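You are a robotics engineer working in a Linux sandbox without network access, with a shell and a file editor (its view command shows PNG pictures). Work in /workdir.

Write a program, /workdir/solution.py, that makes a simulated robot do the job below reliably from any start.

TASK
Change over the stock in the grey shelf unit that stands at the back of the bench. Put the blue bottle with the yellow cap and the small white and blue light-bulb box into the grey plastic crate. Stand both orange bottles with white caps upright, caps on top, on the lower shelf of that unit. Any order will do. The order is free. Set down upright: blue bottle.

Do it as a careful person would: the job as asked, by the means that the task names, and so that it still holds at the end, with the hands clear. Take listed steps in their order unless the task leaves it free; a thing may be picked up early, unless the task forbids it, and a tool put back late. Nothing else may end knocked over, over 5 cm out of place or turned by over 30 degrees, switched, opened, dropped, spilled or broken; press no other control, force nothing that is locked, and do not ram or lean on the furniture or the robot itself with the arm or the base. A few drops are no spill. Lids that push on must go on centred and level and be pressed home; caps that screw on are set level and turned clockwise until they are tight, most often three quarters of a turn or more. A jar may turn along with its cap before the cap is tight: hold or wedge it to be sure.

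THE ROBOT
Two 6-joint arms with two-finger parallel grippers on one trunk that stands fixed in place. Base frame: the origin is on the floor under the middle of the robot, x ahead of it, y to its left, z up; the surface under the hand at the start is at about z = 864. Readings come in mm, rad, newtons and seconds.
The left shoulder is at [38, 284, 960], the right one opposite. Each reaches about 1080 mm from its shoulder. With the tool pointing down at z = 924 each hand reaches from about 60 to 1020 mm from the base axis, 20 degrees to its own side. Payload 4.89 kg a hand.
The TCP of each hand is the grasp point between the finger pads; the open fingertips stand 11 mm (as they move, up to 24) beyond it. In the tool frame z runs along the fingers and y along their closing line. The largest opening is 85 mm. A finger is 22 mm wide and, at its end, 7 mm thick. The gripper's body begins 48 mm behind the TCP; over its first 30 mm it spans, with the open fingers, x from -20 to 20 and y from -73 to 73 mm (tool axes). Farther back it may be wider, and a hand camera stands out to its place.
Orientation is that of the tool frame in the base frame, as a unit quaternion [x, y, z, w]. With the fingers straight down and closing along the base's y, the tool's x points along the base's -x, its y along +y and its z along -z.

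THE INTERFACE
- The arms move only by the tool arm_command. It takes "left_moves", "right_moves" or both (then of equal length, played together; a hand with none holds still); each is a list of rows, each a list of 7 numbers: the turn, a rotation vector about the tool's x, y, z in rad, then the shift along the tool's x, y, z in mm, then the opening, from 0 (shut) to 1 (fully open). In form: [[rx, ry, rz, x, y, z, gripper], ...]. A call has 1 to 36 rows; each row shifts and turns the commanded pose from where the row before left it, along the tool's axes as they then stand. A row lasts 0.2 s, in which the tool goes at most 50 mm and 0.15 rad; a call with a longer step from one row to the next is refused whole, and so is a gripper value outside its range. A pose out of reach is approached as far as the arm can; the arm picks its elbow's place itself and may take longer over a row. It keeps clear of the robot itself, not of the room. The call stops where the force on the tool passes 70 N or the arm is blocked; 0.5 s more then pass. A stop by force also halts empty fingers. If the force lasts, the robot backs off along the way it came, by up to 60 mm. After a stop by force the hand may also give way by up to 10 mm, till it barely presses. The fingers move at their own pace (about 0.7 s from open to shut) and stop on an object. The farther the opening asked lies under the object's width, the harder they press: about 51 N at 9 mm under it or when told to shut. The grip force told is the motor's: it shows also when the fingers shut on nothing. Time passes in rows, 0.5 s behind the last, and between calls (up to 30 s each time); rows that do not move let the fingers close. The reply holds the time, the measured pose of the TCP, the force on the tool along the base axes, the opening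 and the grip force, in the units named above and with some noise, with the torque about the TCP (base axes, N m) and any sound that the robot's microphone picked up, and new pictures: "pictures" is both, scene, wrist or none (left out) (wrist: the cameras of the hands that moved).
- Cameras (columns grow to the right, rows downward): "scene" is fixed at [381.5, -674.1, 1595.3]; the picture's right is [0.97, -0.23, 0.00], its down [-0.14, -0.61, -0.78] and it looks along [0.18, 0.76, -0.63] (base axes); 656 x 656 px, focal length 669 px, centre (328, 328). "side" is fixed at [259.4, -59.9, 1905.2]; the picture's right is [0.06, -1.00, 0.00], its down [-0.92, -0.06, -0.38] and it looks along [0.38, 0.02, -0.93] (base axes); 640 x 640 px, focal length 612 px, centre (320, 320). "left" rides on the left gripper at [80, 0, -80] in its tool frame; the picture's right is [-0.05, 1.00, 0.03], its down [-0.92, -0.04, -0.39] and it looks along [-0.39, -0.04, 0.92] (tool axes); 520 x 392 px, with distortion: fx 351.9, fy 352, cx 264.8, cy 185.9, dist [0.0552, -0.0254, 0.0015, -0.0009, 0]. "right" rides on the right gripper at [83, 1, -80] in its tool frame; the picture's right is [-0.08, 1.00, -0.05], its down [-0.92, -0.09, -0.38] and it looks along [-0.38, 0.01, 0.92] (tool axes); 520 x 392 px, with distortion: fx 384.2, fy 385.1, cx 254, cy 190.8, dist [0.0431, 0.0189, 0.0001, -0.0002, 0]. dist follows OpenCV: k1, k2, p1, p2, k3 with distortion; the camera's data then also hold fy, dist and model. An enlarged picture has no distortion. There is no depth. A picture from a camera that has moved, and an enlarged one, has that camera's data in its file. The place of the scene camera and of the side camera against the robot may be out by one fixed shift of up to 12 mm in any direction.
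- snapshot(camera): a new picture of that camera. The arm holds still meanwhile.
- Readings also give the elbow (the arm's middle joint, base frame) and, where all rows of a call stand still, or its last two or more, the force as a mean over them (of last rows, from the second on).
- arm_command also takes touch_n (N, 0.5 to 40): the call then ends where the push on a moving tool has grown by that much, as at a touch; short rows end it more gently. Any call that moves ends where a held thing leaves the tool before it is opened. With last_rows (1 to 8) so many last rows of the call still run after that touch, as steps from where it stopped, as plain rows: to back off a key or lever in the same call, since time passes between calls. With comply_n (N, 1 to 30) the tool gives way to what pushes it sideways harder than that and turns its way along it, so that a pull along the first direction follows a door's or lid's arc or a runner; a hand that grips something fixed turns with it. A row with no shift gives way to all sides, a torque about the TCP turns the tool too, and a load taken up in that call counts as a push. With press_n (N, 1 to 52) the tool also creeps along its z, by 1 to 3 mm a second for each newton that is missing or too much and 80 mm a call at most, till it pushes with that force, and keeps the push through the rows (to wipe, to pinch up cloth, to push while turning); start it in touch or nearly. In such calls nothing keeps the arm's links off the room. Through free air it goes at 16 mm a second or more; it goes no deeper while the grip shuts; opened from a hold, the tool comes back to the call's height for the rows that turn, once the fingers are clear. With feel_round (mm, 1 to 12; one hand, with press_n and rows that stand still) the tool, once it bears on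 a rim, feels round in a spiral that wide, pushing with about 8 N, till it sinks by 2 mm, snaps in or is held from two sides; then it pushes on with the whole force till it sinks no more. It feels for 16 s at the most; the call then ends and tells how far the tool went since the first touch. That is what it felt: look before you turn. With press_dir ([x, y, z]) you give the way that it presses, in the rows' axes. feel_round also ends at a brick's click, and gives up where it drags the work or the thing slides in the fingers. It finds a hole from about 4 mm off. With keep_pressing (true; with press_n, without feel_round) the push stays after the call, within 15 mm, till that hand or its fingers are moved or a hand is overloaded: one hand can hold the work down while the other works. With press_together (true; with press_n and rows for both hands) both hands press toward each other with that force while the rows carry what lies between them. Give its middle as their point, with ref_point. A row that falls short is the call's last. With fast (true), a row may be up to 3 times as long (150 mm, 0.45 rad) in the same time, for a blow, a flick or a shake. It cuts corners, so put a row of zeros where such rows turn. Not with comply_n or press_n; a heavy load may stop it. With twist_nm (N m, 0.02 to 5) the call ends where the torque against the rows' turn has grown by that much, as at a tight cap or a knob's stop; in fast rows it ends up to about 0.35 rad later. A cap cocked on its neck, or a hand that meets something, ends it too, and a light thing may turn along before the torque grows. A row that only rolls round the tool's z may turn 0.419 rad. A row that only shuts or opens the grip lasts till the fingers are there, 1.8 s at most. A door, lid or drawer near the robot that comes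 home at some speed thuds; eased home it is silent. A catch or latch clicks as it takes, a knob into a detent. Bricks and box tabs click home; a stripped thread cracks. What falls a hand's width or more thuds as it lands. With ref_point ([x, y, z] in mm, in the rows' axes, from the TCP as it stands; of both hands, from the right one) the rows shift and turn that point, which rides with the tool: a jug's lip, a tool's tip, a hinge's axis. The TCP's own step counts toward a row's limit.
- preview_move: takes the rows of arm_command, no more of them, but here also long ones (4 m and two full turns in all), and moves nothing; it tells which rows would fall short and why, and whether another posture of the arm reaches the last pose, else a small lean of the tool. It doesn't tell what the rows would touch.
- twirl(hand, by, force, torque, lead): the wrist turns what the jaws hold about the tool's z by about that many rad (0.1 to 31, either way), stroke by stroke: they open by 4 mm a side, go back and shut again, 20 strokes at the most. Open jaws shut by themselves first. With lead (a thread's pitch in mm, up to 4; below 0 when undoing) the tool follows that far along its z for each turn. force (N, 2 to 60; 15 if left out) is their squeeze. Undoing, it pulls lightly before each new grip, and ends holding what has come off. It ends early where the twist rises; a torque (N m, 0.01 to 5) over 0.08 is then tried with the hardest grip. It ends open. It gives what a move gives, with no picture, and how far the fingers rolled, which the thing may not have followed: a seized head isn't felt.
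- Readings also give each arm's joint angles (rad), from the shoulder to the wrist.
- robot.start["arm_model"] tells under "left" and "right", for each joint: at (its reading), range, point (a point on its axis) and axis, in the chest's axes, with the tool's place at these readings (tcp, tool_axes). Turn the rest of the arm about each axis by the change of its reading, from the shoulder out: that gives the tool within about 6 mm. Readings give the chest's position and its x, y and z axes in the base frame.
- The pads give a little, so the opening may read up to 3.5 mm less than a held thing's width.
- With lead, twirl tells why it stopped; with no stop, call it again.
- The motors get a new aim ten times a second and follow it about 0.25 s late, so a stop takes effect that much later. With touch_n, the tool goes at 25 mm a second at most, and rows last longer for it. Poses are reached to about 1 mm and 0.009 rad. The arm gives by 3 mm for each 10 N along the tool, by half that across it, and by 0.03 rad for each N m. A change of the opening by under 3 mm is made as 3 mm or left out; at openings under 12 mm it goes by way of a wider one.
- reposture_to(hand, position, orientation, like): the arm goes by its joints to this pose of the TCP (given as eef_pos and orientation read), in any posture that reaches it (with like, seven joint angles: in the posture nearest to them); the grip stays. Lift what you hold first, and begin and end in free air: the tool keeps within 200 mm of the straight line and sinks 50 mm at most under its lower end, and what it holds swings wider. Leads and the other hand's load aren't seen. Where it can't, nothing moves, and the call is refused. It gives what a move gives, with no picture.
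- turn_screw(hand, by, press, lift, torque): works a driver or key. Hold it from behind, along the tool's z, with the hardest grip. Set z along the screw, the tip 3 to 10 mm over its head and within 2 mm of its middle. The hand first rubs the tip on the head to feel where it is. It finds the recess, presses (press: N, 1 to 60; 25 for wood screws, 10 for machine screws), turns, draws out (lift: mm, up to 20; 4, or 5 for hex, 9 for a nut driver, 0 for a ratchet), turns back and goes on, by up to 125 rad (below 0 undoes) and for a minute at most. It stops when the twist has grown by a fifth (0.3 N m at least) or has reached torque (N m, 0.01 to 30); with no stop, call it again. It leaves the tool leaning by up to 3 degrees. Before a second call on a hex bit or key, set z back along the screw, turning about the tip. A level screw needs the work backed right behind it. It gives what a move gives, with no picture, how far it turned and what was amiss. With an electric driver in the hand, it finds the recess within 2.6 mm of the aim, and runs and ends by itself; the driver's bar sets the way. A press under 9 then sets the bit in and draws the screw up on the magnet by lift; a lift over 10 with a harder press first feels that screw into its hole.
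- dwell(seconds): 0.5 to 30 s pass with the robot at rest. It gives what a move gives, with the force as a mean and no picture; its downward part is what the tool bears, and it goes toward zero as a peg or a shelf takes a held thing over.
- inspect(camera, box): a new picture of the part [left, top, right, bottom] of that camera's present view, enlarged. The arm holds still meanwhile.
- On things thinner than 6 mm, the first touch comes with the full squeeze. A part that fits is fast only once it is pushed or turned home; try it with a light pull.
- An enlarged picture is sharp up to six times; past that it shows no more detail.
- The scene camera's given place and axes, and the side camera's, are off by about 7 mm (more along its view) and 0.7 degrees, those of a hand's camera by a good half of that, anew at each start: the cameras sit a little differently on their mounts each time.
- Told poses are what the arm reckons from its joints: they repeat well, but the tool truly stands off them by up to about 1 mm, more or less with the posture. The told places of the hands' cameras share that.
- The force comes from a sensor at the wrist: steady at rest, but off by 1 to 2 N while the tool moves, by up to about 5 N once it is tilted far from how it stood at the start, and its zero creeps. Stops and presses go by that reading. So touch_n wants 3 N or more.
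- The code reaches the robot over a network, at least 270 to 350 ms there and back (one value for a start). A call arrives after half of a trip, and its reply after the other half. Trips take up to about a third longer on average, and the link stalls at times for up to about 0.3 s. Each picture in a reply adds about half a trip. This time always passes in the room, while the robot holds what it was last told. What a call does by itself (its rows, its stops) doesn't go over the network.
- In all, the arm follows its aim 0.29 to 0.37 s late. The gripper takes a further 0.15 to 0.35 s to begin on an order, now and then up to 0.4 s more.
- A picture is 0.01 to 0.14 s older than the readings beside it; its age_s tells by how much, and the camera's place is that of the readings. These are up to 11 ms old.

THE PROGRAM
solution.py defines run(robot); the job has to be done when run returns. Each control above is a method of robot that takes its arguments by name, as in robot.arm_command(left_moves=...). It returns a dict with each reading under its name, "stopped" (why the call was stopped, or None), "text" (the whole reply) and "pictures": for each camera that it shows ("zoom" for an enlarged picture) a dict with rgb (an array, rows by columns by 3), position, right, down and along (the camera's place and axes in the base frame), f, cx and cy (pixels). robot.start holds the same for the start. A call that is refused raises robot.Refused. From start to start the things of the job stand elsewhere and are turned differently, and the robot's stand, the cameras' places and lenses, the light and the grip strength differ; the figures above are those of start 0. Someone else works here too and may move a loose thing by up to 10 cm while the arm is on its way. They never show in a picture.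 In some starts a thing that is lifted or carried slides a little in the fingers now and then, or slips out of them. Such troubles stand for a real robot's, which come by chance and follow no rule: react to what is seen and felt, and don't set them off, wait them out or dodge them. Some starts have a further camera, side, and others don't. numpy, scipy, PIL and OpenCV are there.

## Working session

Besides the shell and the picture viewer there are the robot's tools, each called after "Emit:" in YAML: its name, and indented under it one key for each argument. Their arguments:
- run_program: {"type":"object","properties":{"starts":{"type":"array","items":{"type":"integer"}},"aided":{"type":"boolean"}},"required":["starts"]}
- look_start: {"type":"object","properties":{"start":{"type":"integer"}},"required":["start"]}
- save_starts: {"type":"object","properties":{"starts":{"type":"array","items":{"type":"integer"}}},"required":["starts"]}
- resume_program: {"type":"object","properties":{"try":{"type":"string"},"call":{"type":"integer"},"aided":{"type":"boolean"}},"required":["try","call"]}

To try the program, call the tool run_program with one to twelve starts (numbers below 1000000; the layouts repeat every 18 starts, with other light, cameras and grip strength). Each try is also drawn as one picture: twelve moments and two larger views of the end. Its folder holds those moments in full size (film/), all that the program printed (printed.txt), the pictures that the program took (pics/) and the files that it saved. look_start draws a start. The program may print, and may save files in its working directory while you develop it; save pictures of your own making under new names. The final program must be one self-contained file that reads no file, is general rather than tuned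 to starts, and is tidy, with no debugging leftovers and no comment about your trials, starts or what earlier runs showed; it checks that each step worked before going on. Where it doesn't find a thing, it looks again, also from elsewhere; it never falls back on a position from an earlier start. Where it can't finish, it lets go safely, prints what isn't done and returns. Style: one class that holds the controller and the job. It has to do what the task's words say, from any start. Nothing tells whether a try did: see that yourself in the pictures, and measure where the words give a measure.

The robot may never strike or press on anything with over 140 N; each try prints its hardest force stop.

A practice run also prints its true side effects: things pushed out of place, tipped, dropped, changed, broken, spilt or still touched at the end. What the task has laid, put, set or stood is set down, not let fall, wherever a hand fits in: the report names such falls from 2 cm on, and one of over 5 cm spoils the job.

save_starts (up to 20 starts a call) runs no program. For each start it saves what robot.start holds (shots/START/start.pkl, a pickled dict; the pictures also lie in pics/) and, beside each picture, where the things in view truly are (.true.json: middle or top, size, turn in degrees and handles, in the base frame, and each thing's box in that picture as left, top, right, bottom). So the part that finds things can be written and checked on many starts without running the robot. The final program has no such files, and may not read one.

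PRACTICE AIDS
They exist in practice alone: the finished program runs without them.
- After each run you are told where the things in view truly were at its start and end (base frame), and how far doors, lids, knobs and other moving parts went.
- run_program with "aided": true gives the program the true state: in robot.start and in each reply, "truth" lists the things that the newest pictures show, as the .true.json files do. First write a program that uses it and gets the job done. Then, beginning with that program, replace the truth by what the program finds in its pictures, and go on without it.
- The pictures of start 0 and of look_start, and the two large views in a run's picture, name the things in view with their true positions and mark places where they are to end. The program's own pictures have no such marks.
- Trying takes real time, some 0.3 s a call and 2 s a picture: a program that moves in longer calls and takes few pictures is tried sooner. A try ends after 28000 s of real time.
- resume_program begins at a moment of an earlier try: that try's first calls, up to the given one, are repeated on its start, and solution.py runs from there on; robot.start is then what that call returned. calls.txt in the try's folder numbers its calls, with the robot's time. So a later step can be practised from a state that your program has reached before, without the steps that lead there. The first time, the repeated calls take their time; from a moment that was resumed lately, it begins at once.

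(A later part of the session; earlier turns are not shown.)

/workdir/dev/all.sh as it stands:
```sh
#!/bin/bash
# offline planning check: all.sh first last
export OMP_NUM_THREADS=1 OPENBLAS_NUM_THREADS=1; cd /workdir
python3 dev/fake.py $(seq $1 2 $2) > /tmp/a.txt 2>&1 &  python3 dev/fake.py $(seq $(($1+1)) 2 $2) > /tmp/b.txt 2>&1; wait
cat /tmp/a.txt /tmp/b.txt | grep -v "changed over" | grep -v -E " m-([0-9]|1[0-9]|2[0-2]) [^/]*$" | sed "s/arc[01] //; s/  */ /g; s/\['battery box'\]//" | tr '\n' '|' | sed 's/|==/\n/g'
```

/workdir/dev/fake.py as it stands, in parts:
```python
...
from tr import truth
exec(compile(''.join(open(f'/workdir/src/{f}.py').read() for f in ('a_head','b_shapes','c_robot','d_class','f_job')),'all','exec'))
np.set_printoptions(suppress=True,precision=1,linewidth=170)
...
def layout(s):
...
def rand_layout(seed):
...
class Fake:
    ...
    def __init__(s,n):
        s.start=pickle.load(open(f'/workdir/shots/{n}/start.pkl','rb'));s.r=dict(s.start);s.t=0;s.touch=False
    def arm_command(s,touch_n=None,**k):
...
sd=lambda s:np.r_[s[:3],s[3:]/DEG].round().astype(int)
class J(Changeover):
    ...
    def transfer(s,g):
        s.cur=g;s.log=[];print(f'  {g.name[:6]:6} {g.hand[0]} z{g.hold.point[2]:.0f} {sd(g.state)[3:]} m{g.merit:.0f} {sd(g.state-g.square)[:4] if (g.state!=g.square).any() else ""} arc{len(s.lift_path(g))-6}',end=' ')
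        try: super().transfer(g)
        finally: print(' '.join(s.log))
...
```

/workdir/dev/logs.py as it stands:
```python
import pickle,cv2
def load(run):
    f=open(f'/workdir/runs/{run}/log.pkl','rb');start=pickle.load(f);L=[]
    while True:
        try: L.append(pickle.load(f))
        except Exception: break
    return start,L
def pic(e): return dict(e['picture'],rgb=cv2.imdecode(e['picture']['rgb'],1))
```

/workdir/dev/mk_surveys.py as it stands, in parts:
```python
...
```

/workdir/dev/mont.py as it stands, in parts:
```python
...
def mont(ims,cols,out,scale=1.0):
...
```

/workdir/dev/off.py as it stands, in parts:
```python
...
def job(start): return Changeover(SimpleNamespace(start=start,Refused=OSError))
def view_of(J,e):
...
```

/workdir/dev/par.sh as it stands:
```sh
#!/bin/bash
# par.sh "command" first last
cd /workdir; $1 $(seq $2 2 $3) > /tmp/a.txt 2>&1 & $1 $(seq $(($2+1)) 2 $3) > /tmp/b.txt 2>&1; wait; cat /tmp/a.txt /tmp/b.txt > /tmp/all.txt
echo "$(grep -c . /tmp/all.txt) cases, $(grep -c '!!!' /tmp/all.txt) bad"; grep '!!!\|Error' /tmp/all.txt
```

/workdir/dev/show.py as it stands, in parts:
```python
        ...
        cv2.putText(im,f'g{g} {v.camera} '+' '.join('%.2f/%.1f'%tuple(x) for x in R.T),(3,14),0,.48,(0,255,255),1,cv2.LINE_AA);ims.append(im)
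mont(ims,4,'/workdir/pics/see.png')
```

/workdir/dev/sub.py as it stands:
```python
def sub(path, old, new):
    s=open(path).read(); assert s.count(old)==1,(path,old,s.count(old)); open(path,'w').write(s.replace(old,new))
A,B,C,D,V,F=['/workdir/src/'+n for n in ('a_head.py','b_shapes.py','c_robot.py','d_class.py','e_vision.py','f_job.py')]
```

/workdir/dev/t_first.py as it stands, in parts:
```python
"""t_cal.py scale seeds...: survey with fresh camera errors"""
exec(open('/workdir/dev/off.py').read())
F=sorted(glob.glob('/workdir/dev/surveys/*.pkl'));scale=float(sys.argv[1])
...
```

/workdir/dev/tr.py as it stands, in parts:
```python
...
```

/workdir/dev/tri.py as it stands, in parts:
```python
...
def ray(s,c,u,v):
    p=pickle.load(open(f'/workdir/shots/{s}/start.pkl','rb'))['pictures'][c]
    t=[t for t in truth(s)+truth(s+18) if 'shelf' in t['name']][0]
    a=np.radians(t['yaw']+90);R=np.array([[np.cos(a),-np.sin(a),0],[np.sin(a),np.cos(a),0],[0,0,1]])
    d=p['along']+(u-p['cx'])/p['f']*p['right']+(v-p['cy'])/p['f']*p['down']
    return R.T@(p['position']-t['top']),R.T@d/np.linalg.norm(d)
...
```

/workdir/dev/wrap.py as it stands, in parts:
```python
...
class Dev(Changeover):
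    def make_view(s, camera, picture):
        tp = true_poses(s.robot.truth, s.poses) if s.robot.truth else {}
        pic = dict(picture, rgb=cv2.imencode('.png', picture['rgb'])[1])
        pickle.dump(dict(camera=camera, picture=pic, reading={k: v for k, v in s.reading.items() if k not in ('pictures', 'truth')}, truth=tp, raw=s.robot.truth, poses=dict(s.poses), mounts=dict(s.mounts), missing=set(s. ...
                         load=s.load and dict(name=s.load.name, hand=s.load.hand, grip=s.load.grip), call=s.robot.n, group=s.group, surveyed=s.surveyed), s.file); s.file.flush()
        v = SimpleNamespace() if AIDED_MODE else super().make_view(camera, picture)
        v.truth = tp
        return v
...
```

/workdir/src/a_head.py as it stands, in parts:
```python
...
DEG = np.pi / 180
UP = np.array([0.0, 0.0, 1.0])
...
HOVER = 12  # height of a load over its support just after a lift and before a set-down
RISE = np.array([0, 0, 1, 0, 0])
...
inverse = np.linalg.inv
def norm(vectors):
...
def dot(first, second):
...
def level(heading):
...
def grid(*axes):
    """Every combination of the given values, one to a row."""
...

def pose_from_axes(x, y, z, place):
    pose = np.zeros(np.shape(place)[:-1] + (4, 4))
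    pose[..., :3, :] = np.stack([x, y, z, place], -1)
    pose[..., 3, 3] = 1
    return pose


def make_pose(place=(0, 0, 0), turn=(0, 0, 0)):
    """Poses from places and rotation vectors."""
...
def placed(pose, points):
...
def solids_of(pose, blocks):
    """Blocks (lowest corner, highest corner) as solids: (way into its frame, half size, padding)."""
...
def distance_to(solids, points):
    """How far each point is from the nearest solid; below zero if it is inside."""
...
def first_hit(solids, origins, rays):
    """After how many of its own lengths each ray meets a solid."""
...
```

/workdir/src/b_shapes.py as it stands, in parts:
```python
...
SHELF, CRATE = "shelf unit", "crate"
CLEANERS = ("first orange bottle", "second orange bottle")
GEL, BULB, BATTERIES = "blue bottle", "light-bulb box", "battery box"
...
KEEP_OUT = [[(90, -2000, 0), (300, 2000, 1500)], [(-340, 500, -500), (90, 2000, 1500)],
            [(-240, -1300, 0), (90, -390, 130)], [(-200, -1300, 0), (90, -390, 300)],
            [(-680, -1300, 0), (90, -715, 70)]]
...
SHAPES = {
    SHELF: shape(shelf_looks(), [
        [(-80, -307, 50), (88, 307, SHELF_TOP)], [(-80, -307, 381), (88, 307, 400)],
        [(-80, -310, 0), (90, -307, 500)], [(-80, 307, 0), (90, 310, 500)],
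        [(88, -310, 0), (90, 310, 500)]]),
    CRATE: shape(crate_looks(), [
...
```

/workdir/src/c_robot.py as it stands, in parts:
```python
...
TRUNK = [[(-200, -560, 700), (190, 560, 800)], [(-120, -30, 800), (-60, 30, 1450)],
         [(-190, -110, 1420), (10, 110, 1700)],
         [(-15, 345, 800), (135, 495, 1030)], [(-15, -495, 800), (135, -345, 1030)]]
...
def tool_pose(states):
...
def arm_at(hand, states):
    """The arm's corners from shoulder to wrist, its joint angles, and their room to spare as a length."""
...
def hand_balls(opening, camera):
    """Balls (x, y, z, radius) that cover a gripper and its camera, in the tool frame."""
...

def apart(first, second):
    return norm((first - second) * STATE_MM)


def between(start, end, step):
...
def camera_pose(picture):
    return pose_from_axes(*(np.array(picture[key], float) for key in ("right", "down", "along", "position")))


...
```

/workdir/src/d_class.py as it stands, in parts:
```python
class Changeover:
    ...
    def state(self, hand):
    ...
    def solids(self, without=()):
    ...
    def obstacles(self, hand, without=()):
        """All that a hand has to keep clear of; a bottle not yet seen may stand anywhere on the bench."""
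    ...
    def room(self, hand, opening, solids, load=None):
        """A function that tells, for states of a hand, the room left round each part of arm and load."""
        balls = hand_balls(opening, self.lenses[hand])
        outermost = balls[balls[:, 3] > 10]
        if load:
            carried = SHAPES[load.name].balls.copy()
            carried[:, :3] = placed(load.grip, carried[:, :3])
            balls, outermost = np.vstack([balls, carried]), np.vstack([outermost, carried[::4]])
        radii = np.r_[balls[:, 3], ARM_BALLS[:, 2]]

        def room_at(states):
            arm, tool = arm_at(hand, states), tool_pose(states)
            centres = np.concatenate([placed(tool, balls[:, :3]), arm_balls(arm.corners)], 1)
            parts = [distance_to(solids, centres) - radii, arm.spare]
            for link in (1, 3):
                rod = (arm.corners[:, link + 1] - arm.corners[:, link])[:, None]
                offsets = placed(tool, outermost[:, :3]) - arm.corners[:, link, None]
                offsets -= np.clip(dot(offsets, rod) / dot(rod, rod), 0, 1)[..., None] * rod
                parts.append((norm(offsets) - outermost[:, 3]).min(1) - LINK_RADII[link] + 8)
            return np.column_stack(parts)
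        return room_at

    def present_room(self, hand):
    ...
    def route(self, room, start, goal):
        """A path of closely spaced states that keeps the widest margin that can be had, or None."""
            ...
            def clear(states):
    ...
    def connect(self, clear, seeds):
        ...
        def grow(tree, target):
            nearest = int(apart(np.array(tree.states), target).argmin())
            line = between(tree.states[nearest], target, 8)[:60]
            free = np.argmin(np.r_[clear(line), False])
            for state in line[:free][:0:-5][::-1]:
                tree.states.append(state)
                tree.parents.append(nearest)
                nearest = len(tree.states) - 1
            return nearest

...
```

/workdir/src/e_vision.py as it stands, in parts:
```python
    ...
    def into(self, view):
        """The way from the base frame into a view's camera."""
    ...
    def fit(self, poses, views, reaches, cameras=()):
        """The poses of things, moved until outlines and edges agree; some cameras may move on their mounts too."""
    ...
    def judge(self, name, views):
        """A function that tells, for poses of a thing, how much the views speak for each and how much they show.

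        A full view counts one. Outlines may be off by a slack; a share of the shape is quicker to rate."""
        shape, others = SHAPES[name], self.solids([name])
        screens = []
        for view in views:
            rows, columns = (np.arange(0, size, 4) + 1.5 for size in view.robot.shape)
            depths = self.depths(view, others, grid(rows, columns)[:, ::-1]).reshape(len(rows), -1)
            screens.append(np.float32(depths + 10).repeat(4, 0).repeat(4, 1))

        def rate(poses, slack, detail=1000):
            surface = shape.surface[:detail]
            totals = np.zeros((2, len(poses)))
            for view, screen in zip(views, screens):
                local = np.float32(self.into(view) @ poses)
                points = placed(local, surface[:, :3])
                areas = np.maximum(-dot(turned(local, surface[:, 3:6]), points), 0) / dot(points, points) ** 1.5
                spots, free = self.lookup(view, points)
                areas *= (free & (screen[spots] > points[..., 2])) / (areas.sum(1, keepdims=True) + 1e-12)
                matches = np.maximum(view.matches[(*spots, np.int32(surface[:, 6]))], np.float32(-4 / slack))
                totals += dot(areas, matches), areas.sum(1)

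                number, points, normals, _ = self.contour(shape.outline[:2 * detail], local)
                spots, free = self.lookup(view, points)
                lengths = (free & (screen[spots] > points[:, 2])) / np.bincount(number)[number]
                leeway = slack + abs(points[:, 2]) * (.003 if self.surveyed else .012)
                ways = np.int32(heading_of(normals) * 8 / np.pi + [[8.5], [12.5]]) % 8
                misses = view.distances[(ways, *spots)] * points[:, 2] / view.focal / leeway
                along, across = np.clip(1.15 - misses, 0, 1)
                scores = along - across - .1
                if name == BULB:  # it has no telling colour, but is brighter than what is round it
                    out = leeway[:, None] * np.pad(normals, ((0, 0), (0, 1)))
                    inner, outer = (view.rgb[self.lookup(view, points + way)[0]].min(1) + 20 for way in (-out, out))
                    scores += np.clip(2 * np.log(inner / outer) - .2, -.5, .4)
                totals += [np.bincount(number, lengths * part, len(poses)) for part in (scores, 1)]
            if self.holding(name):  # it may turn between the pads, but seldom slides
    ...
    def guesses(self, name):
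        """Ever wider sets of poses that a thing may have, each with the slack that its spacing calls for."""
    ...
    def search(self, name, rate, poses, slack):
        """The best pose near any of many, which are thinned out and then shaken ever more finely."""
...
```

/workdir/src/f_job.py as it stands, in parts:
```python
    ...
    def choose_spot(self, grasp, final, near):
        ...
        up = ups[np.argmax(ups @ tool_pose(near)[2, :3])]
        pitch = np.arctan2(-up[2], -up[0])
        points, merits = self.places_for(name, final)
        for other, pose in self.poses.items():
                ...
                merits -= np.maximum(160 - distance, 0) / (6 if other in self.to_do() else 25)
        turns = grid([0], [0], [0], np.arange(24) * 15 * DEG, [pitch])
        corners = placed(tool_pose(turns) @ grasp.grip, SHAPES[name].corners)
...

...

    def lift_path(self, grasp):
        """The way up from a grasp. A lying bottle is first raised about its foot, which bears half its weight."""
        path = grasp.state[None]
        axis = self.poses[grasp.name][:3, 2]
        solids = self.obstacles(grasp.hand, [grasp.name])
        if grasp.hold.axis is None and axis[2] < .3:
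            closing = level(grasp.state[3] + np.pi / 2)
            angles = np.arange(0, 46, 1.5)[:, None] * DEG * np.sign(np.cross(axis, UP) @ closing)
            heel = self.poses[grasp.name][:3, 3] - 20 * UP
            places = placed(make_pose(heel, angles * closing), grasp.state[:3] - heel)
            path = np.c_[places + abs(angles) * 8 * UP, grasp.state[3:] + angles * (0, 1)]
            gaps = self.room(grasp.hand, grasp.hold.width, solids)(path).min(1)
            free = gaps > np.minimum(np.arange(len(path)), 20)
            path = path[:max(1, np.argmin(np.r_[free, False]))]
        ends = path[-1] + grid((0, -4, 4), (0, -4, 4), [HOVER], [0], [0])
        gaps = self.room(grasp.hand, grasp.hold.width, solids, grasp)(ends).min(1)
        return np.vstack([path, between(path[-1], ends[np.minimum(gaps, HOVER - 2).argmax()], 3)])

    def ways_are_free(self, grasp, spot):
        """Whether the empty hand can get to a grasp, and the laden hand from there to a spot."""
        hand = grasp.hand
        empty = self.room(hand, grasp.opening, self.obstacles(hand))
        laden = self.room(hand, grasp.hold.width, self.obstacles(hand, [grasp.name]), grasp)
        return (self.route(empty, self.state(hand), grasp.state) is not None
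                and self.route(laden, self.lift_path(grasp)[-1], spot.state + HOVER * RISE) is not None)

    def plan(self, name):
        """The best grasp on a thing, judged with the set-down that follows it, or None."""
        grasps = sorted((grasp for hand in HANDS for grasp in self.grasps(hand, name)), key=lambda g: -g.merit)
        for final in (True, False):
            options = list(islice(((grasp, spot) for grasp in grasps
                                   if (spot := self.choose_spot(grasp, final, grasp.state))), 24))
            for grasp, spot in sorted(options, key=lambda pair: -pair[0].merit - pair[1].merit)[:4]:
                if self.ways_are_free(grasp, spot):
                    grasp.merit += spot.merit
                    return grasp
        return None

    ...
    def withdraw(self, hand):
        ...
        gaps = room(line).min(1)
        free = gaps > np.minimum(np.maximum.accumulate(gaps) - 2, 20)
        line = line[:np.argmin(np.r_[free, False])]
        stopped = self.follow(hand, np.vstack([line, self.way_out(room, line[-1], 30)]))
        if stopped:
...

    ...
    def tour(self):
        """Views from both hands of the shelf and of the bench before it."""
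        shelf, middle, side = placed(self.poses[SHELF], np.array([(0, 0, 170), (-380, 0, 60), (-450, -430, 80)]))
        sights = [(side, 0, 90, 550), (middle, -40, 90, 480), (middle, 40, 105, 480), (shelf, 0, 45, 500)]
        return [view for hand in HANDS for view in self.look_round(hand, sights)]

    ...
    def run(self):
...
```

```bash
cd /workdir && cat > /tmp/cams.py <<'E'
exec(open('/workdir/dev/off.py').read())
from fake import layout
S=sorted(int(d) for d in os.listdir('/workdir/shots'));LAY={k:layout(k) for k in range(18)};rows=[];ims=[]
for s in S:
    st=pickle.load(open(f'/workdir/shots/{s}/start.pkl','rb'));P=LAY[s%18];sh=P[SHELF]
    pts=placed(sh,np.vstack([grid([0],np.arange(-250,251,50),(100,200)),grid((-500,-350),np.arange(-500,251,100),(60,200))]))
    for c in ('scene','side'):
        if c not in st['pictures']: continue
        p=st['pictures'][c];eye=np.array(p['position']);loc=placed(inverse(sh),eye)
        f=[np.mean(first_hit(sol,eye,pts-eye)<1) for sol in (solids_of(sh,KEEP_OUT[:1]),solids_of(sh,KEEP_OUT[1:2]),solids_of(sh,KEEP_OUT[2:]),solids_of(np.eye(4),TRUNK))]
        rows.append([*loc,*f])
        if max(f)>.05 or loc[1]>500:
            print(s,s%18,c,loc.round(),(100*np.array(f)).round());im=cv2.resize(p['rgb'][...,::-1],(270,270),interpolation=cv2.INTER_AREA);cv2.putText(im,f'{s} {c}',(3,16),0,.55,(0,255,255),2);ims.append(im)
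R=np.array(rows);print(len(S),len(R),R[:,:3].min(0),R[:,:3].max(0));mont(ims[:36],6,'/workdir/pics/see.png')
E
python3 /tmp/cams.py
```

```text
1 1 scene [-449. -839.  665.] [0. 0. 6. 0.]
1 1 side [-683. 1415. 1018.] [ 0. 41.  0.  0.]
2 2 scene [-948.  857.  879.] [0. 0. 0. 0.]
5 5 scene [-1189.   913.  1271.] [0. 0. 0. 0.]
8 8 scene [-548.  749.  778.] [ 0. 15.  0.  0.]
9 9 scene [-624.  629.  734.] [0. 0. 0. 0.]
9 9 side [-884. 1189. 1160.] [ 0. 15.  0.  0.]
12 12 scene [-1114.  1251.  1182.] [0. 7. 0. 0.]
13 13 scene [-558. -879.  681.] [0. 0. 6. 0.]
14 14 scene [-501.  926.  375.] [ 0. 41.  0.  0.]
14 14 side [ -641. -1265.   431.] [ 0.  0. 22.  0.]
15 15 scene [-510.  654.  789.] [0. 7. 0. 0.]
16 16 scene [ -732. -1028.   525.] [0. 0. 7. 0.]
16 16 side [-1064. -1661.   754.] [ 0.  0. 13.  0.]
17 17 scene [-496.  740.  659.] [ 0. 22.  0.  0.]
19 1 scene [ -383. -1148.   839.] [0. 0. 7. 0.]
19 1 side [-578.  688.  786.] [0. 4. 0. 0.]
22 4 scene [ -638. -1078.   827.] [0. 0. 6. 0.]
26 8 scene [-700.  728.  719.] [0. 0. 0. 0.]
26 8 side [-1204.  1664.  1376.] [ 0. 19.  0.  0.]
27 9 scene [-435.  897. 1039.] [ 0. 41.  0.  0.]
28 10 scene [-610.  824. 1059.] [ 0. 15.  0.  0.]
30 12 scene [-865.  686.  740.] [0. 0. 0. 0.]
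32 14 scene [-694.  988.  987.] [ 0. 19.  0.  0.]
32 14 side [-505.  909.  423.] [ 0. 41.  0.  0.]
33 15 scene [-963.  822.  857.] [0. 0. 0. 0.]
33 15 side [ -421. -1459.  1053.] [0. 0. 7. 0.]
34 16 scene [ -603. -1061.   587.] [ 0.  0. 11.  0.]
34 16 side [ -837. -1718.   863.] [ 0.  0. 15.  0.]
35 17 side [-498.  903. 1041.] [ 0. 41.  0.  0.]
1002 12 scene [-883.  565.  904.] [0. 0. 0. 0.]
2006 8 scene [-582.  686.  840.] [0. 4. 0. 0.]
2007 9 scene [-536.  715.  654.] [ 0. 11.  0.  0.]
2007 9 side [-632. 1041. 1427.] [ 0. 30.  0.  0.]
2008 10 scene [-667.  605.  687.] [0. 0. 0. 0.]
2010 12 scene [-1199.   703.   976.] [0. 0. 0. 0.]
2012 14 scene [-421.  756.  796.] [ 0. 41.  0.  0.]
2012 14 side [-635. 1240.  492.] [ 0. 41.  0.  0.]
2013 15 side [-619.  661.  717.] [0. 0. 0. 0.]
2014 16 scene [-753. 1105. 1306.] [ 0. 19.  0.  0.]
2014 16 side [ -595. -1065.   584.] [ 0.  0. 13.  0.]
2017 1 scene [-663. 1369. 1127.] [ 0. 41.  0.  0.]
2021 5 scene [-636.  770. 1131.] [0. 7. 0. 0.]
2025 9 side [-1005.   808.   822.] [0. 0. 0. 0.]
2026 10 scene [-542.  634.  774.] [0. 0. 0. 0.]
2028 12 scene [-784.  654.  767.] [0. 0. 0. 0.]
2030 14 scene [-540.  855.  557.] [ 0. 30.  0.  0.]
2030 14 side [ -559. -1218.   682.] [ 0.  0. 15.  0.]
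2031 15 scene [-568.  556.  869.] [0. 0. 0. 0.]
2032 16 side [-724.  734. 1106.] [0. 0. 0. 0.]
2033 17 scene [-1130.   744.  1436.] [0. 0. 0. 0.]
2035 1 scene [-595. 1181.  588.] [ 0. 41.  0.  0.]
2035 1 side [-480. -906.  489.] [ 0.  0. 15.  0.]
2036 2 scene [-670.  571.  828.] [0. 0. 0. 0.]
2039 5 side [-1286.   679.   544.] [0. 0. 0. 0.]
78 156 [-1286.  -1718.    374.6] [-282.  1663.7 1436.5]
```

View /workdir/pics/see.png

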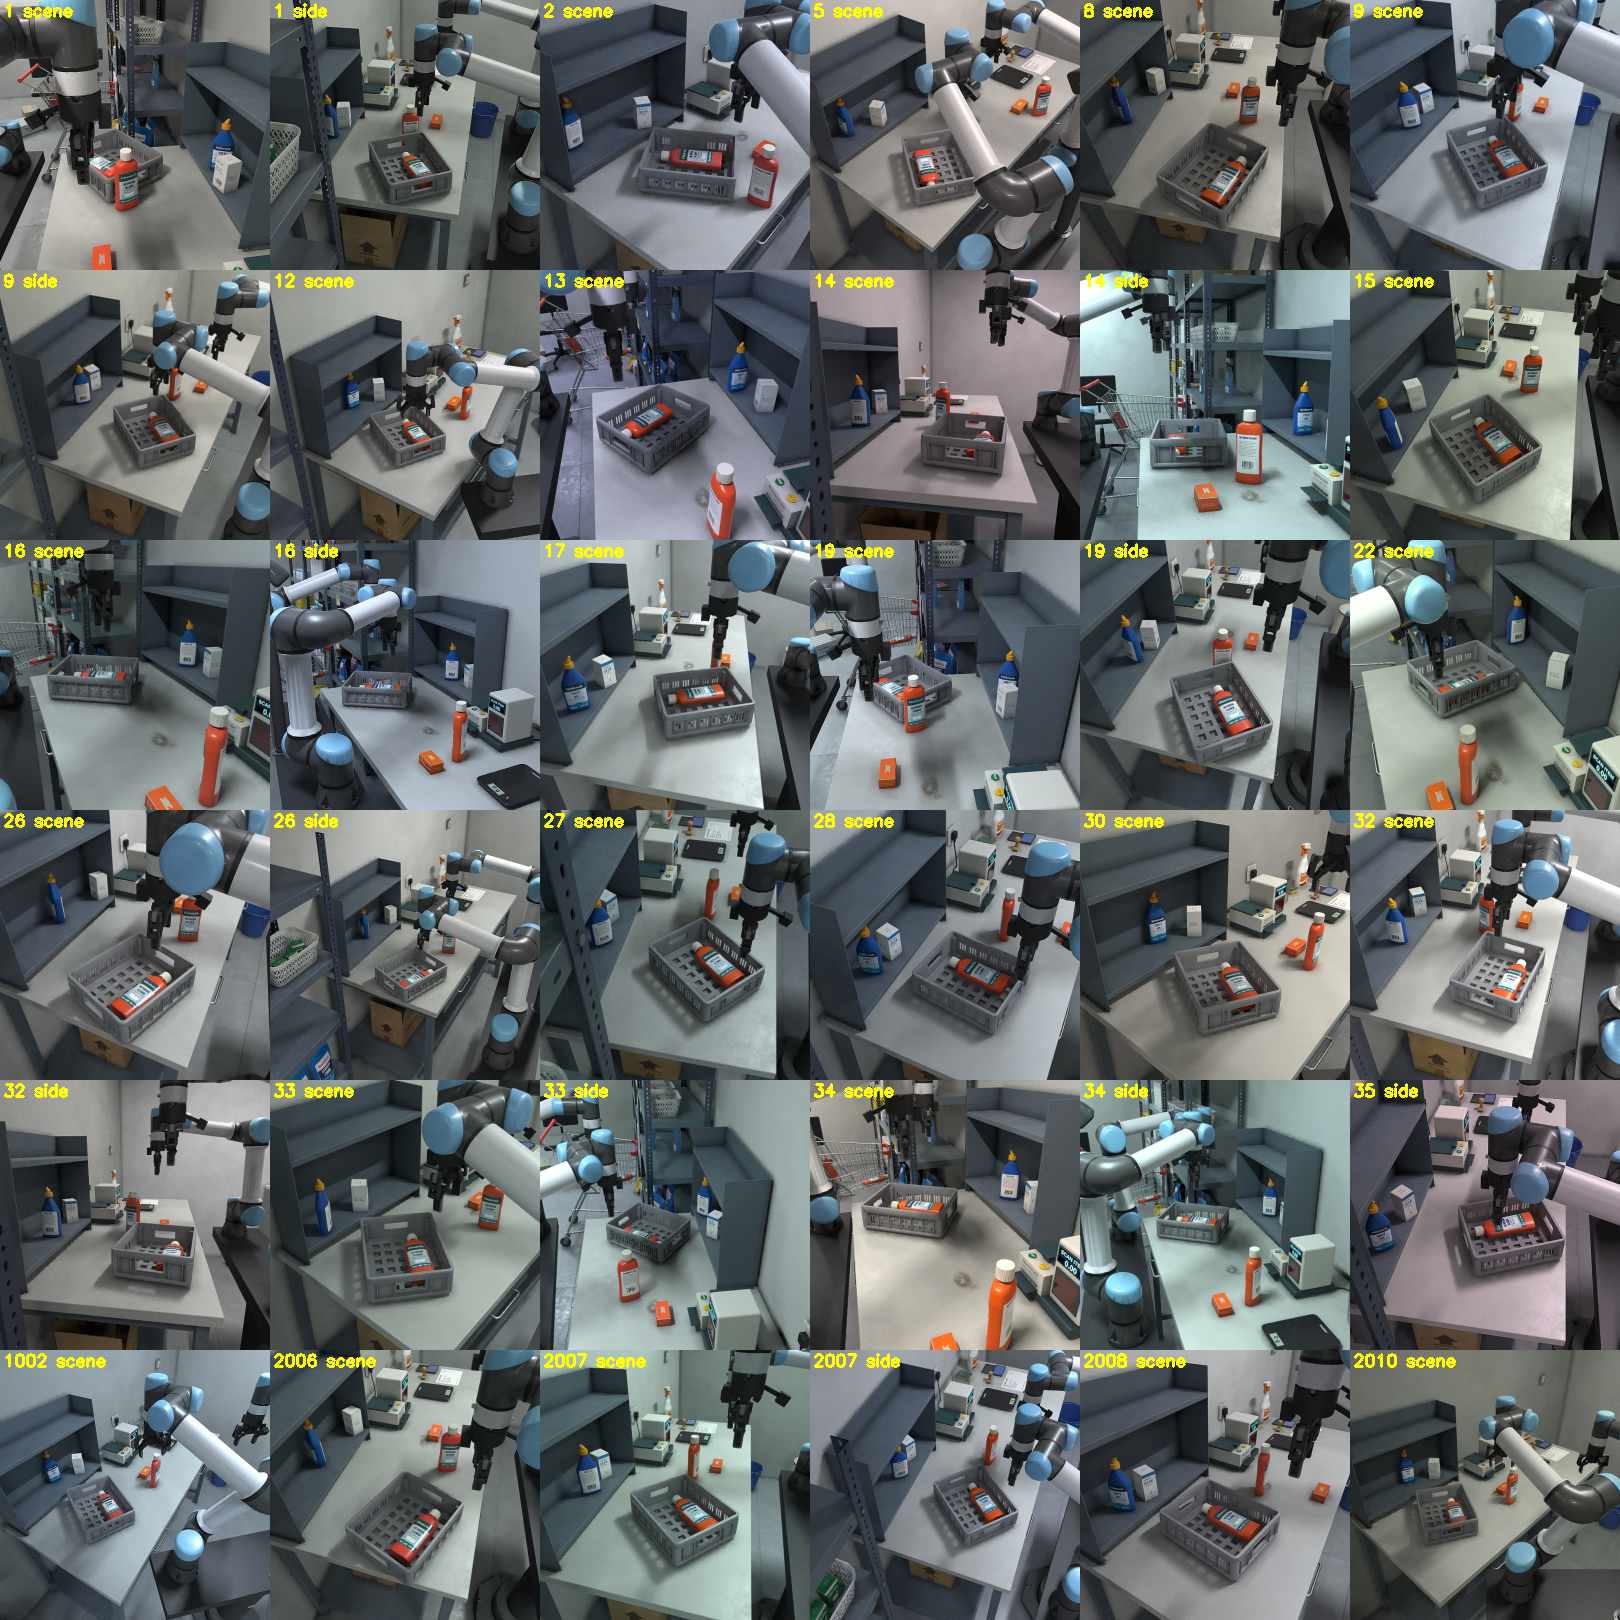

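```bash
cd /workdir && export OMP_NUM_THREADS=1 OPENBLAS_NUM_THREADS=1 && (python3 dev/fake.py 0 2 4 6 8 10 12 14 16 > /tmp/a.txt & python3 dev/fake.py 1 3 5 7 9 11 13 15 17 > /tmp/b.txt; wait; cat /tmp/a.txt /tmp/b.txt | grep -E "==|second" | sed 's/  */ /g' | tr '\n' ' ' | sed 's/==/\n/g'); cat > /tmp/t713.py <<'E'
exec(open('/workdir/dev/off.py').read())
st,L=load('031_start713');J=job(st);e=[e for e in L if e['group']==41][0];J.reading=e['reading'];J.poses=e['poses'];J.surveyed=True
n=CLEANERS[0];s=J.state('left');print(sd(s));axis=J.poses[n][:3,2];closing=level(s[3]+np.pi/2)
angles=np.arange(0,91,5)[:,None]*DEG*np.sign(np.cross(axis,UP)@closing);heel=J.poses[n][:3,3]-20*UP
path=np.c_[placed(make_pose(heel,angles*closing),s[:3]-heel),s[3:]+angles*(0,1)]
for k,sol in dict(things=J.solids([n]),keep=solids_of(J.poses[SHELF],KEEP_OUT),none=[]).items():
    g=J.room('left',37,sol)(path);print(k,g[:,:-3].min(1).round())
print(g[:,-3:].T.round());print((arm_at('left',path).joints[::3]).round(2))
E
python3 /tmp/t713.py
```

```text
 0   second l z215 [16 90] m-15 [-2 8 0 0] arc30 -> [0 0] [ -5 200 68] 
 2   second r z215 [28 90] m-26 [-4 7 0 0] arc2 e134/3/63 -> [0 0] [ -5 -40 68] 
 4   second l z215 [21 90] m-21 [-3 7 0 0] arc30 -> [15 0] [-5 80 68] 
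 6 ['battery box']  second l z215 [-11 90] m-16 [2 8 0 0] arc30 -> [-15 0] [ -5 -220 68] 
 8   second l z215 [-117 98] m-19 [ 7 -4 0 0] arc30 -> [-15 8] [-25 180 68] 
 10   second l z215 [-10 90] m-15 [1 8 0 0] arc30 -> [-30 0] [ -25 -180 68] 
 12 ['battery box']  second l z215 [17 90] m-15 [-2 8 0 0] arc30 -> [45 0] [ -5 180 68] 
 14   second l z215 [-98 90] m-17 [ 8 -1 0 0] arc30 -> [0 0] [ -5 200 68] 
 16 ['battery box']  second l z215 [150 90] m-17 [-4 -7 0 0] arc30 -> [0 0] [ -5 200 68] 
 1   second l z215 [-47 90] m-14 arc31 -> [0 0] [ -5 200 68] 
 3 ['battery box']  second r z215 [11 90] m-15 [-2 8 0 0] arc30 -> [-15 0] [ -5 -180 68] 
 5   second l z215 [145 90] m-17 [-5 -7 0 0] arc26 L837/20/0 -> [0 0] [ -5 -200 68] 
 7   second l z215 [-88 90] m-17 [8 0 0 0] arc30 -> [-30 0] [ -25 -240 68] 
 9   second l z215 [-39 90] m-16 [5 6 0 0] arc30 -> [0 0] [ -5 200 68] 
 11 ['battery box']  second l z215 [146 98] m-21 [-4 -7 0 0] arc3 -> [15 8] [-25 160 68] 
 13 ['battery box']  second l z215 [-144 90] m-17 [ 5 -6 0 0] arc30 -> [-30 0] [-25 120 68] 
 15   second r z215 [-46 90] m-16 [6 6 0 0] arc30 -> [-15 0] [ -5 -220 68] 
 17   second r z215 [25 90] m-21 [-3 7 0 0] arc30 -> [-15 0] [ -5 -240 68] [584 328 909 146  98]
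things [  3.  -1.   5.  10.  18.  31.  43.  50.  61.  57.  32.   7. -17. -31. -31. -43. -52. -54. -53.]
keep [183. 180. 179. 183. 191. 203. 220. 240. 253. 227. 202. 177. 153. 130. 107.  85.  62.  34.   7.]
none [935. 935. 935. 935. 935. 935. 935. 935. 935. 935. 935. 935. 935. 935. 935. 935. 935. 935. 935.]
[[113. 108. 102.  95.  88.  81.  73.  66.  58.  50.  42.  15. -60. -60. -60. -60. -60. -60. -60.]
 [335. 353. 368. 380. 386. 390. 383. 367. 347. 323. 296. 262. 236. 253. 270. 287. 305. 322. 338.]
 [ 73.  74.  75.  74.  73.  72.  72.  71.  71.  70.  70.  70.  56.  50.  43.  37.  31.  26.  22.]]
[[ 0.1  0.2  2.1  2.3  1.5 -2.4]
 [ 0.   0.2  1.8  1.9  1.6 -2.5]
 [-0.1  0.4  1.4  1.4  1.8 -2.6]
 [-0.1  0.7  0.9  1.   1.9 -2.8]
 [-0.2  1.1  0.   0.3  1.9 -2.9]
 [-0.2  1.2  0.   0.1  1.9 -3. ]
 [-0.2  1.3  0.  -0.1  1.9 -3.1]]
```

```bash
cd /workdir && cat > /tmp/ed.py <<'E'
exec(open('/workdir/dev/sub.py').read())
sub(A,'''def pose_from_axes(x, y, z, place):''','''def leading(flags):
    """How many flags are true before the first that is not."""
    return int(np.argmin(np.r_[flags, False]))


def pose_from_axes(x, y, z, place):''')
sub(C,'''def apart(first, second):''','''def pitch_for(up):
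    """The pitch at which a direction in the tool frame points up."""
    return np.arctan2(-up[2], -up[0])


def apart(first, second):''')
sub(D,'''        """A function that tells, for states of a hand, the room left round each part of arm and load."""
''','''        """A function that tells, for states of a hand, the room left round each part of arm and load.

        A bottle that is held by its cap may swing down at any time, so it needs room to hang plumb too."""
''')
sub(D,'''            for link in (1, 3):
''','''            if load and load.hold.axis is None:
                plumb = tool_pose(states * (1, 1, 1, 1, 0) + (0, 0, 0, 0, pitch_for(load.grip[:3, 2])))
                parts.append(distance_to(solids, placed(plumb, carried[:, :3])) - carried[:, 3])
            for link in (1, 3):
''')
sub(D,'''            free = np.argmin(np.r_[clear(line), False])
            for state in line[:free][:0:-5][::-1]:''','''            for state in line[:leading(clear(line))][:0:-5][::-1]:''')
sub(F,'''        pitch = np.arctan2(-up[2], -up[0])
''','')
sub(F,'''np.arange(24) * 15 * DEG, [pitch])''','''np.arange(24) * 15 * DEG, [pitch_for(up)])''')
s=open(F).read();a=s.index('    def lift_path');b=s.index('    def plan(')
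s=s[:a]+'''    def lift_path(self, grasp):
        """The way up from a grasp to where the load hangs free.

        A lying bottle is first raised about its foot, which bears half its weight; if the hand is
        close to a wall, the foot rises a little too."""
        path, highest = grasp.state[None], HOVER + 1
        axis = self.poses[grasp.name][:3, 2]
        solids = self.obstacles(grasp.hand, [grasp.name])
        if grasp.hold.axis is None:
            highest += 250 * (1 - axis[2])
        if grasp.hold.axis is None and axis[2] < .3:
            room = self.room(grasp.hand, grasp.hold.width, solids)
            closing = level(grasp.state[3] + np.pi / 2)
            steps = np.arange(41)[:, None]
            angles = steps * 1.5 * DEG * np.sign(np.cross(axis, UP) @ closing)
            heel = self.poses[grasp.name][:3, 3] - 20 * UP
            places = placed(make_pose(heel, angles * closing), grasp.state[:3] - heel)
            for rise in (steps / 5, np.minimum(5 * steps, 20), np.minimum(9 * steps, 36)):
                arc = np.c_[places + rise * UP, grasp.state[3:] + angles * (0, 1)]
                arc = arc[:leading(room(arc).min(1) > np.minimum(steps[:, 0], 20))]
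                if len(arc) > len(path) + 5:
                    path = arc
        ends = path[-1] + grid((0, -4, 4), (0, -4, 4), np.arange(HOVER, highest, 6), [0], [0])
        gaps = self.room(grasp.hand, grasp.hold.width, solids, grasp)(ends).min(1)
        return np.vstack([path, between(path[-1], ends[np.minimum(gaps, HOVER - 2).argmax()], 3)])

    def ways_are_free(self, grasp, spot):
        """Whether the empty hand can get to a grasp, and the laden hand from there to a spot."""
        hand, lift = grasp.hand, self.lift_path(grasp)
        solids = self.obstacles(hand, [grasp.name])
        empty = self.room(hand, grasp.opening, self.obstacles(hand))
        shut, laden = (self.room(hand, grasp.hold.width, solids, load) for load in (None, grasp))
        return (shut(lift).min() > -2 and laden(lift[-1:]).min() > -10
                and self.route(empty, self.state(hand), grasp.state) is not None
                and self.route(laden, lift[-1], spot.state + HOVER * RISE) is not None)

'''+s[b:]
open(F,'w').write(s)
sub(F,'''        free = gaps > np.minimum(np.maximum.accumulate(gaps) - 2, 20)
        line = line[:np.argmin(np.r_[free, False])]
''','''        line = line[:leading(gaps > np.minimum(np.maximum.accumulate(gaps) - 2, 20))]
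''')
E
python3 /tmp/ed.py; sed -i 's/arc{len(s.lift_path(g))-6}/arc{abs(s.lift_path(g)[-1,4]-g.state[4])\/DEG:.0f}/' dev/fake.py
export OMP_NUM_THREADS=1 OPENBLAS_NUM_THREADS=1; time dev/all.sh 0 17; echo;  cat /tmp/a.txt /tmp/b.txt | grep -E "==|second" | sed 's/  */ /g' | tr '\n' ' ' | sed 's/==/\n/g' | awk '{for(i=1;i<=NF;i++) if($i ~ /^arc/) printf "%s:%s ",$1,$i}'
```

```text
== 0 | cpu 13 robot 243
 2 | first r z150 [ 2 38] m-21 e50/4/50 -> [-30 38] [ -5 -240 68] e120/4/82| light- l z85 [-35 45] m-25 -> [75 45] [100 70 10]| second r z215 [28 90] m-26 [-4 7 0 0] arc60 e134/3/63 -> [0 0] [ -5 -40 68]| cpu 25 robot 254
 4 | cpu 19 robot 224
 6 | blue b l z184 [ 0 16] m-11 L455/3/10 -> [-45 16] [-100 -35 10]| cpu 22 robot 231
 8 | light- r z85 [-29 30] m-27 [4 7 0 0] L847/12/0 -> [105 30] [-75 -35 10]| cpu 14 robot 237
 10 | cpu 16 robot 229
 12 | cpu 13 robot 214
 14 | cpu 12 robot 235
 16 | light- l z85 [-11 38] m-11 [-2 -8 0 0] e50/4/50 -> [-60 38] [-75 0 10]| blue b l z184 [15 16] m-11 L844/11/0 -> [105 16] [100 0 10]| cpu 15 robot 250
 1 | cpu 12 robot 245
 3 | cpu 12 robot 243
 5 | second l z215 [145 90] m-17 [-5 -7 0 0] arc39 L831/13/0 -> [0 0] [ -5 -200 68]| cpu 16 robot 252
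 7 | light- l z85 [36 38] m-11 [-5 6 0 0] e50/4/50 -> [30 38] [-75 35 10]| first l z215 [-30 0] m-10 L846/11/0 -> [-30 0] [-25 -20 68]| cpu 16 robot 237
 9 | light- l z85 [-21 45] m-15 [-3 -7 0 0] e50/4/50 -> [ 0 45] [75 35 10]| cpu 12 robot 254
 11 | blue b l z184 [ 0 16] m-23 -> [15 16] [100 70 10]| cpu 29 robot 225
 13 | cpu 20 robot 236
 15 | cpu 14 robot 231
 17 | cpu 12 robot 234|
0:arc57 2:arc60 4:arc60 6:arc60 8:arc60 10:arc60 12:arc60 14:arc60 16:arc52 1:arc60 3:arc60 5:arc39 7:arc60 9:arc60 11:arc52 13:arc60 15:arc48 17:arc60 
real	2m28.708s
user	4m43.646s
sys	0m2.637s
```

```bash
cd /workdir && cat > /tmp/ed.py <<'E'
exec(open('/workdir/dev/sub.py').read())
sub(V,'''        A full view counts one. Outlines may be off by a slack; a share of the shape is quicker to rate."""
        shape, others = SHAPES[name], self.solids([name])
''','''        A full view counts one, but less if racks or equipment may be in its way. Outlines may be
        off by a slack; a share of the shape is quicker to rate."""
        shape, others = SHAPES[name], self.solids([name])
        clutter = [] if name == SHELF else solids_of(self.poses[SHELF], KEEP_OUT)
''')
sub(V,'''                local = np.float32(self.into(view) @ poses)
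''','''                eye = inverse(self.into(view))[:3, 3]
                weights = np.where(first_hit(clutter, eye, placed(poses, shape.middle) - eye) < 1, .3, 1)
                local = np.float32(self.into(view) @ poses)
''')
sub(V,'''totals += dot(areas, matches), areas.sum(1)''','''totals += weights * [dot(areas, matches), areas.sum(1)]''')
sub(V,'''totals += [np.bincount(''','''totals += weights * [np.bincount(''')
sub(F,'''        shelf, middle, side = placed(self.poses[SHELF], np.array([(0, 0, 170), (-380, 0, 60), (-450, -430, 80)]))
        sights = [(side, 0, 90, 550), (middle, -40, 90, 480), (middle, 40, 105, 480), (shelf, 0, 45, 500)]
''','''        sights = [((-450, -430, 80), 0, 90, 550), ((-380, 0, 60), -40, 90, 480), ((-380, 0, 60), 40, 105, 480),
                  ((0, -130, 150), 0, 45, 500), ((0, 130, 150), 0, 45, 500)]
        sights = [(placed(self.poses[SHELF], np.array(point)), *view) for point, *view in sights]
''')
E
python3 /tmp/ed.py; python3 dev/mk_surveys.py; cat > /tmp/q.py <<'E'
exec(open('/workdir/dev/off.py').read())
F=sorted(glob.glob('/workdir/dev/surveys/*.pkl'))
for k in map(int,sys.argv[1:]):
    if k>=len(F): break
    st,E,T,M=pickle.load(open(F[k],'rb'));J=job(st);J.mounts=M;J.poses=dict(T);J.surveyed=True
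    V=[view_of(J,e) for e in E if e['camera']!='side' or k%2]
    s=F[k][-7:-4]
    for n in (BULB,GEL):
        rate=J.judge(n,V);f=lambda P:rate(J.fit({n:P},V,(12,8,5,3))[n][None],3)[:,0]
        e,a=f(T[n]);s+=' | %.2f q%.2f'%(e,e/(a+.05));del J.poses[n]
        r2=lambda P,*a:rate(P,*a)-[9*(norm(placed(P-T[n],SHAPES[n].middle))<70),0*P[:,0,0]]
        for P,sl in J.guesses(n):
            e,a=f(J.search(n,r2,P,sl));s+='  false %.2f q%.2f'%(e,e/(a+.05))
        J.poses[n]=T[n]
        break
    print(s,flush=True)
E
time dev/par.sh "python3 /tmp/q.py" 0 69; sort -k4 /tmp/all.txt | head -12; echo; sort -k6,6nr /tmp/all.txt | head -4; sort -k9,9nr /tmp/all.txt | head -4; sort -k10,10r /tmp/all.txt | head -4
```

```text
False 122 [0.39 0.33 0.32 6.86 7.35 7.1 ] [ 1.59  1.16  0.83 21.15 33.56 17.59]
True 122 [0.27 0.26 0.26 2.63 2.53 5.14] [ 0.72  0.75  0.64  5.99  8.   12.26]
Still running in the background as job /tmp/bash_jobs.1000/3cadac33037d (pid 2348).
```

```bash
cat /tmp/bash_jobs.1000/3cadac33037d/stdout
```

```text
False 122 [0.39 0.33 0.32 6.86 7.35 7.1 ] [ 1.59  1.16  0.83 21.15 33.56 17.59]
True 122 [0.27 0.26 0.26 2.63 2.53 5.14] [ 0.72  0.75  0.64  5.99  8.   12.26]
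61 cases, 0 bad
716 | 1.02 q0.27  false -0.17 q-0.03  false -0.05 q-0.02
513 | 2.13 q0.35  false 0.03 q0.01  false -0.16 q-0.02
520 | 1.58 q0.38  false 0.09 q0.01  false 0.19 q0.07
521 | 3.81 q0.39  false -0.36 q-0.06  false 0.04 q0.03
309 | 2.99 q0.39  false -0.49 q-0.45  false 0.50 q0.09
111 | 1.13 q0.39  false 0.04 q0.01  false 0.17 q0.06
302 | 1.45 q0.39  false 0.10 q0.04  false 0.10 q0.04
628 | 1.83 q0.40  false 0.00 q0.00  false 0.11 q0.02
304 | 1.87 q0.41  false -0.04 q-0.01  false 0.18 q0.03
615 | 3.15 q0.41  false 0.49 q0.07  false 0.46 q0.06
106 | 0.90 q0.41  false 0.63 q0.10  false 0.59 q0.10
110 | 3.97 q0.42  false -0.43 q-0.04  false 0.08 q0.01

106 | 0.90 q0.41  false 0.63 q0.10  false 0.59 q0.10
515 | 3.75 q0.54  false 0.52 q0.08  false 0.56 q0.08
615 | 3.15 q0.41  false 0.49 q0.07  false 0.46 q0.06
623 | 4.77 q0.53  false 0.49 q0.06  false -0.02 q-0.00
106 | 0.90 q0.41  false 0.63 q0.10  false 0.59 q0.10
515 | 3.75 q0.54  false 0.52 q0.08  false 0.56 q0.08
101 | 3.93 q0.51  false 0.28 q0.04  false 0.52 q0.23
309 | 2.99 q0.39  false -0.49 q-0.45  false 0.50 q0.09
101 | 3.93 q0.51  false 0.28 q0.04  false 0.52 q0.23
109 | 3.13 q0.50  false -0.12 q-0.03  false 0.13 q0.21
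405 | 1.62 q0.43  false -0.20 q-0.12  false 0.36 q0.11
106 | 0.90 q0.41  false 0.63 q0.10  false 0.59 q0.10
```

```bash
cd /workdir && time dev/all.sh 100 139 > /tmp/rand.txt; grep -c "changed over" /tmp/a.txt /tmp/b.txt; grep -E "Not done|no free|no place|no room|/-[0-9]|/[0-2]/" /tmp/rand.txt | cut -c1-600; cat /tmp/a.txt /tmp/b.txt | grep -E "==|second" | sed 's/  */ /g' | tr '\n' ' ' | sed 's/==/\n/g' | awk '{for(i=1;i<=NF;i++) if($i ~ /^arc/) printf "%s:%s ",$1,$i}'
```

```text
/tmp/a.txt:18
/tmp/b.txt:19
 106 | first l z150 [-161 16] m-10 L917/11/3 -> [-60 16] [ -5 -40 68]|Not done: light-bulb box| cpu 20 robot 208
 126 |Not done: blue bottle| cpu 9 robot 195
 117 | light- l z85 [-22 30] m-38 [ 0 0 0 -14] e50/2/35 -> [-75 30] [100 70 10]| cpu 20 robot 261
 129 | second l z215 [142 90] m-18 [-5 -6 0 0] arc48 L844/-0/39 -> [-15 0] [ -25 -200 68]| cpu 14 robot 260
 137 | second l z215 [141 90] m-18 [-5 -6 0 0] arc57 L851/11/5 -> [15 0] [-25 -60 68]|Not done: light-bulb box| cpu 15 robot 220
 139 | second l z215 [108 90] m-18 [-8 -2 0 0] arc48 L707/-0/21 -> [-30 0] [ -5 -240 68]| blue b l z184 [30 16] m-11 L837/11/0 -> [-135 16] [-100 35 10]| cpu 15 robot 246|
100:arc60 102:arc50 104:arc60 106:arc60 108:arc50 110:arc60 112:arc60 114:arc60 116:arc60 118:arc60 120:arc60 122:arc60 124:arc56 126:arc60 128:arc24 130:arc60 132:arc60 134:arc60 136:arc26 138:arc60 101:arc60 103:arc60 105:arc51 107:arc60 109:arc60 111:arc60 113:arc54 115:arc48 117:arc52 119:arc19 121:arc60 123:arc54 125:arc60 127:arc9 129:arc48 131:arc57 133:arc60 135:arc56 137:arc57 139:arc48 
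real	6m43.998s
user	12m14.192s
sys	0m4.594s
```

```bash
cd /workdir && export OMP_NUM_THREADS=1 OPENBLAS_NUM_THREADS=1; sed 's#/workdir/src/#/workdir/old/src_v1/#' dev/fake.py > /tmp/fake_old.py; python3 /tmp/fake_old.py 106 126 137 6 | grep -E "==|Not done|/" > /tmp/o.txt &
cat > /tmp/f2.py <<'E'
import sys;sys.path.insert(0,'/workdir/dev')
from fake import *
class K(J):
    def follow(s,h,path,*a,**k):
        G=s.present_room(h)(path);g=G.min(1)
        if s.load and a==(22,) and g.min()<4:
            i=g.argmin();print('\n',G.shape,len(hand_balls(37,s.lenses[h])),len(SHAPES[s.load.name].balls),i,G[i].argmin(),g[max(0,i-8):i+8].round(),apart(path[1:],path[:-1])[max(0,i-4):i+4].round(),sd(path[0]),sd(path[i]))
        return super().follow(h,path,*a,**k)
for n in map(int,sys.argv[1:]):
    F=Fake(n if n<100 else n%12);j=F.job=K(F);j.P=layout(n) if n<100 else rand_layout(n);j.run()
E
python3 /tmp/f2.py 129 139 6 | grep -B1 -A1 '^ (' ; wait; cat /tmp/o.txt
```

```text
  second l z215 [142  90] m-18 [-5 -6  0  0] arc48 
 (120, 255) 66 82 0 171 [-0.  3.  3.  7. 11. 16. 19. 18.] [5. 0. 5. 8.] [ 663  236 1094  142   42] [ 663  236 1094  142   42]
L844/-0/39 -> [-15   0] [ -25 -200   68]
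--
  second l z215 [108  90] m-18 [-8 -2  0  0] arc48 
 (113, 254) 65 82 0 170 [-0.  3.  3.  7.  7. 11. 11. 13.] [5. 0. 5. 0.] [ 607   43 1080  108   42] [ 607   43 1080  108   42]
L707/-0/21 -> [-30   0] [  -5 -240   68]
--
  blue b l z184 [ 0 16] m-11  arc0 
 (89, 211) 66 60 0 97 [ 3.  5.  7. 10. 12. 13. 14. 15.] [3. 3. 3. 3.] [ 948  190 1120    0   16] [ 948  190 1120    0   16]
L533/3/34 -> [-45  16] [-100  -35   10]
== 106 
  first  l z150 [-161   16] m-10  arc0 L854/11/5 -> [-60  16] [ -5 -40  68]
Not done: light-bulb box
== 126 
Not done: blue bottle
== 137 
Not done: light-bulb box
== 6 ['battery box']
  blue b l z184 [ 0 16] m-11  arc0 L454/3/19 -> [-45  16] [-100  -35   10]
```

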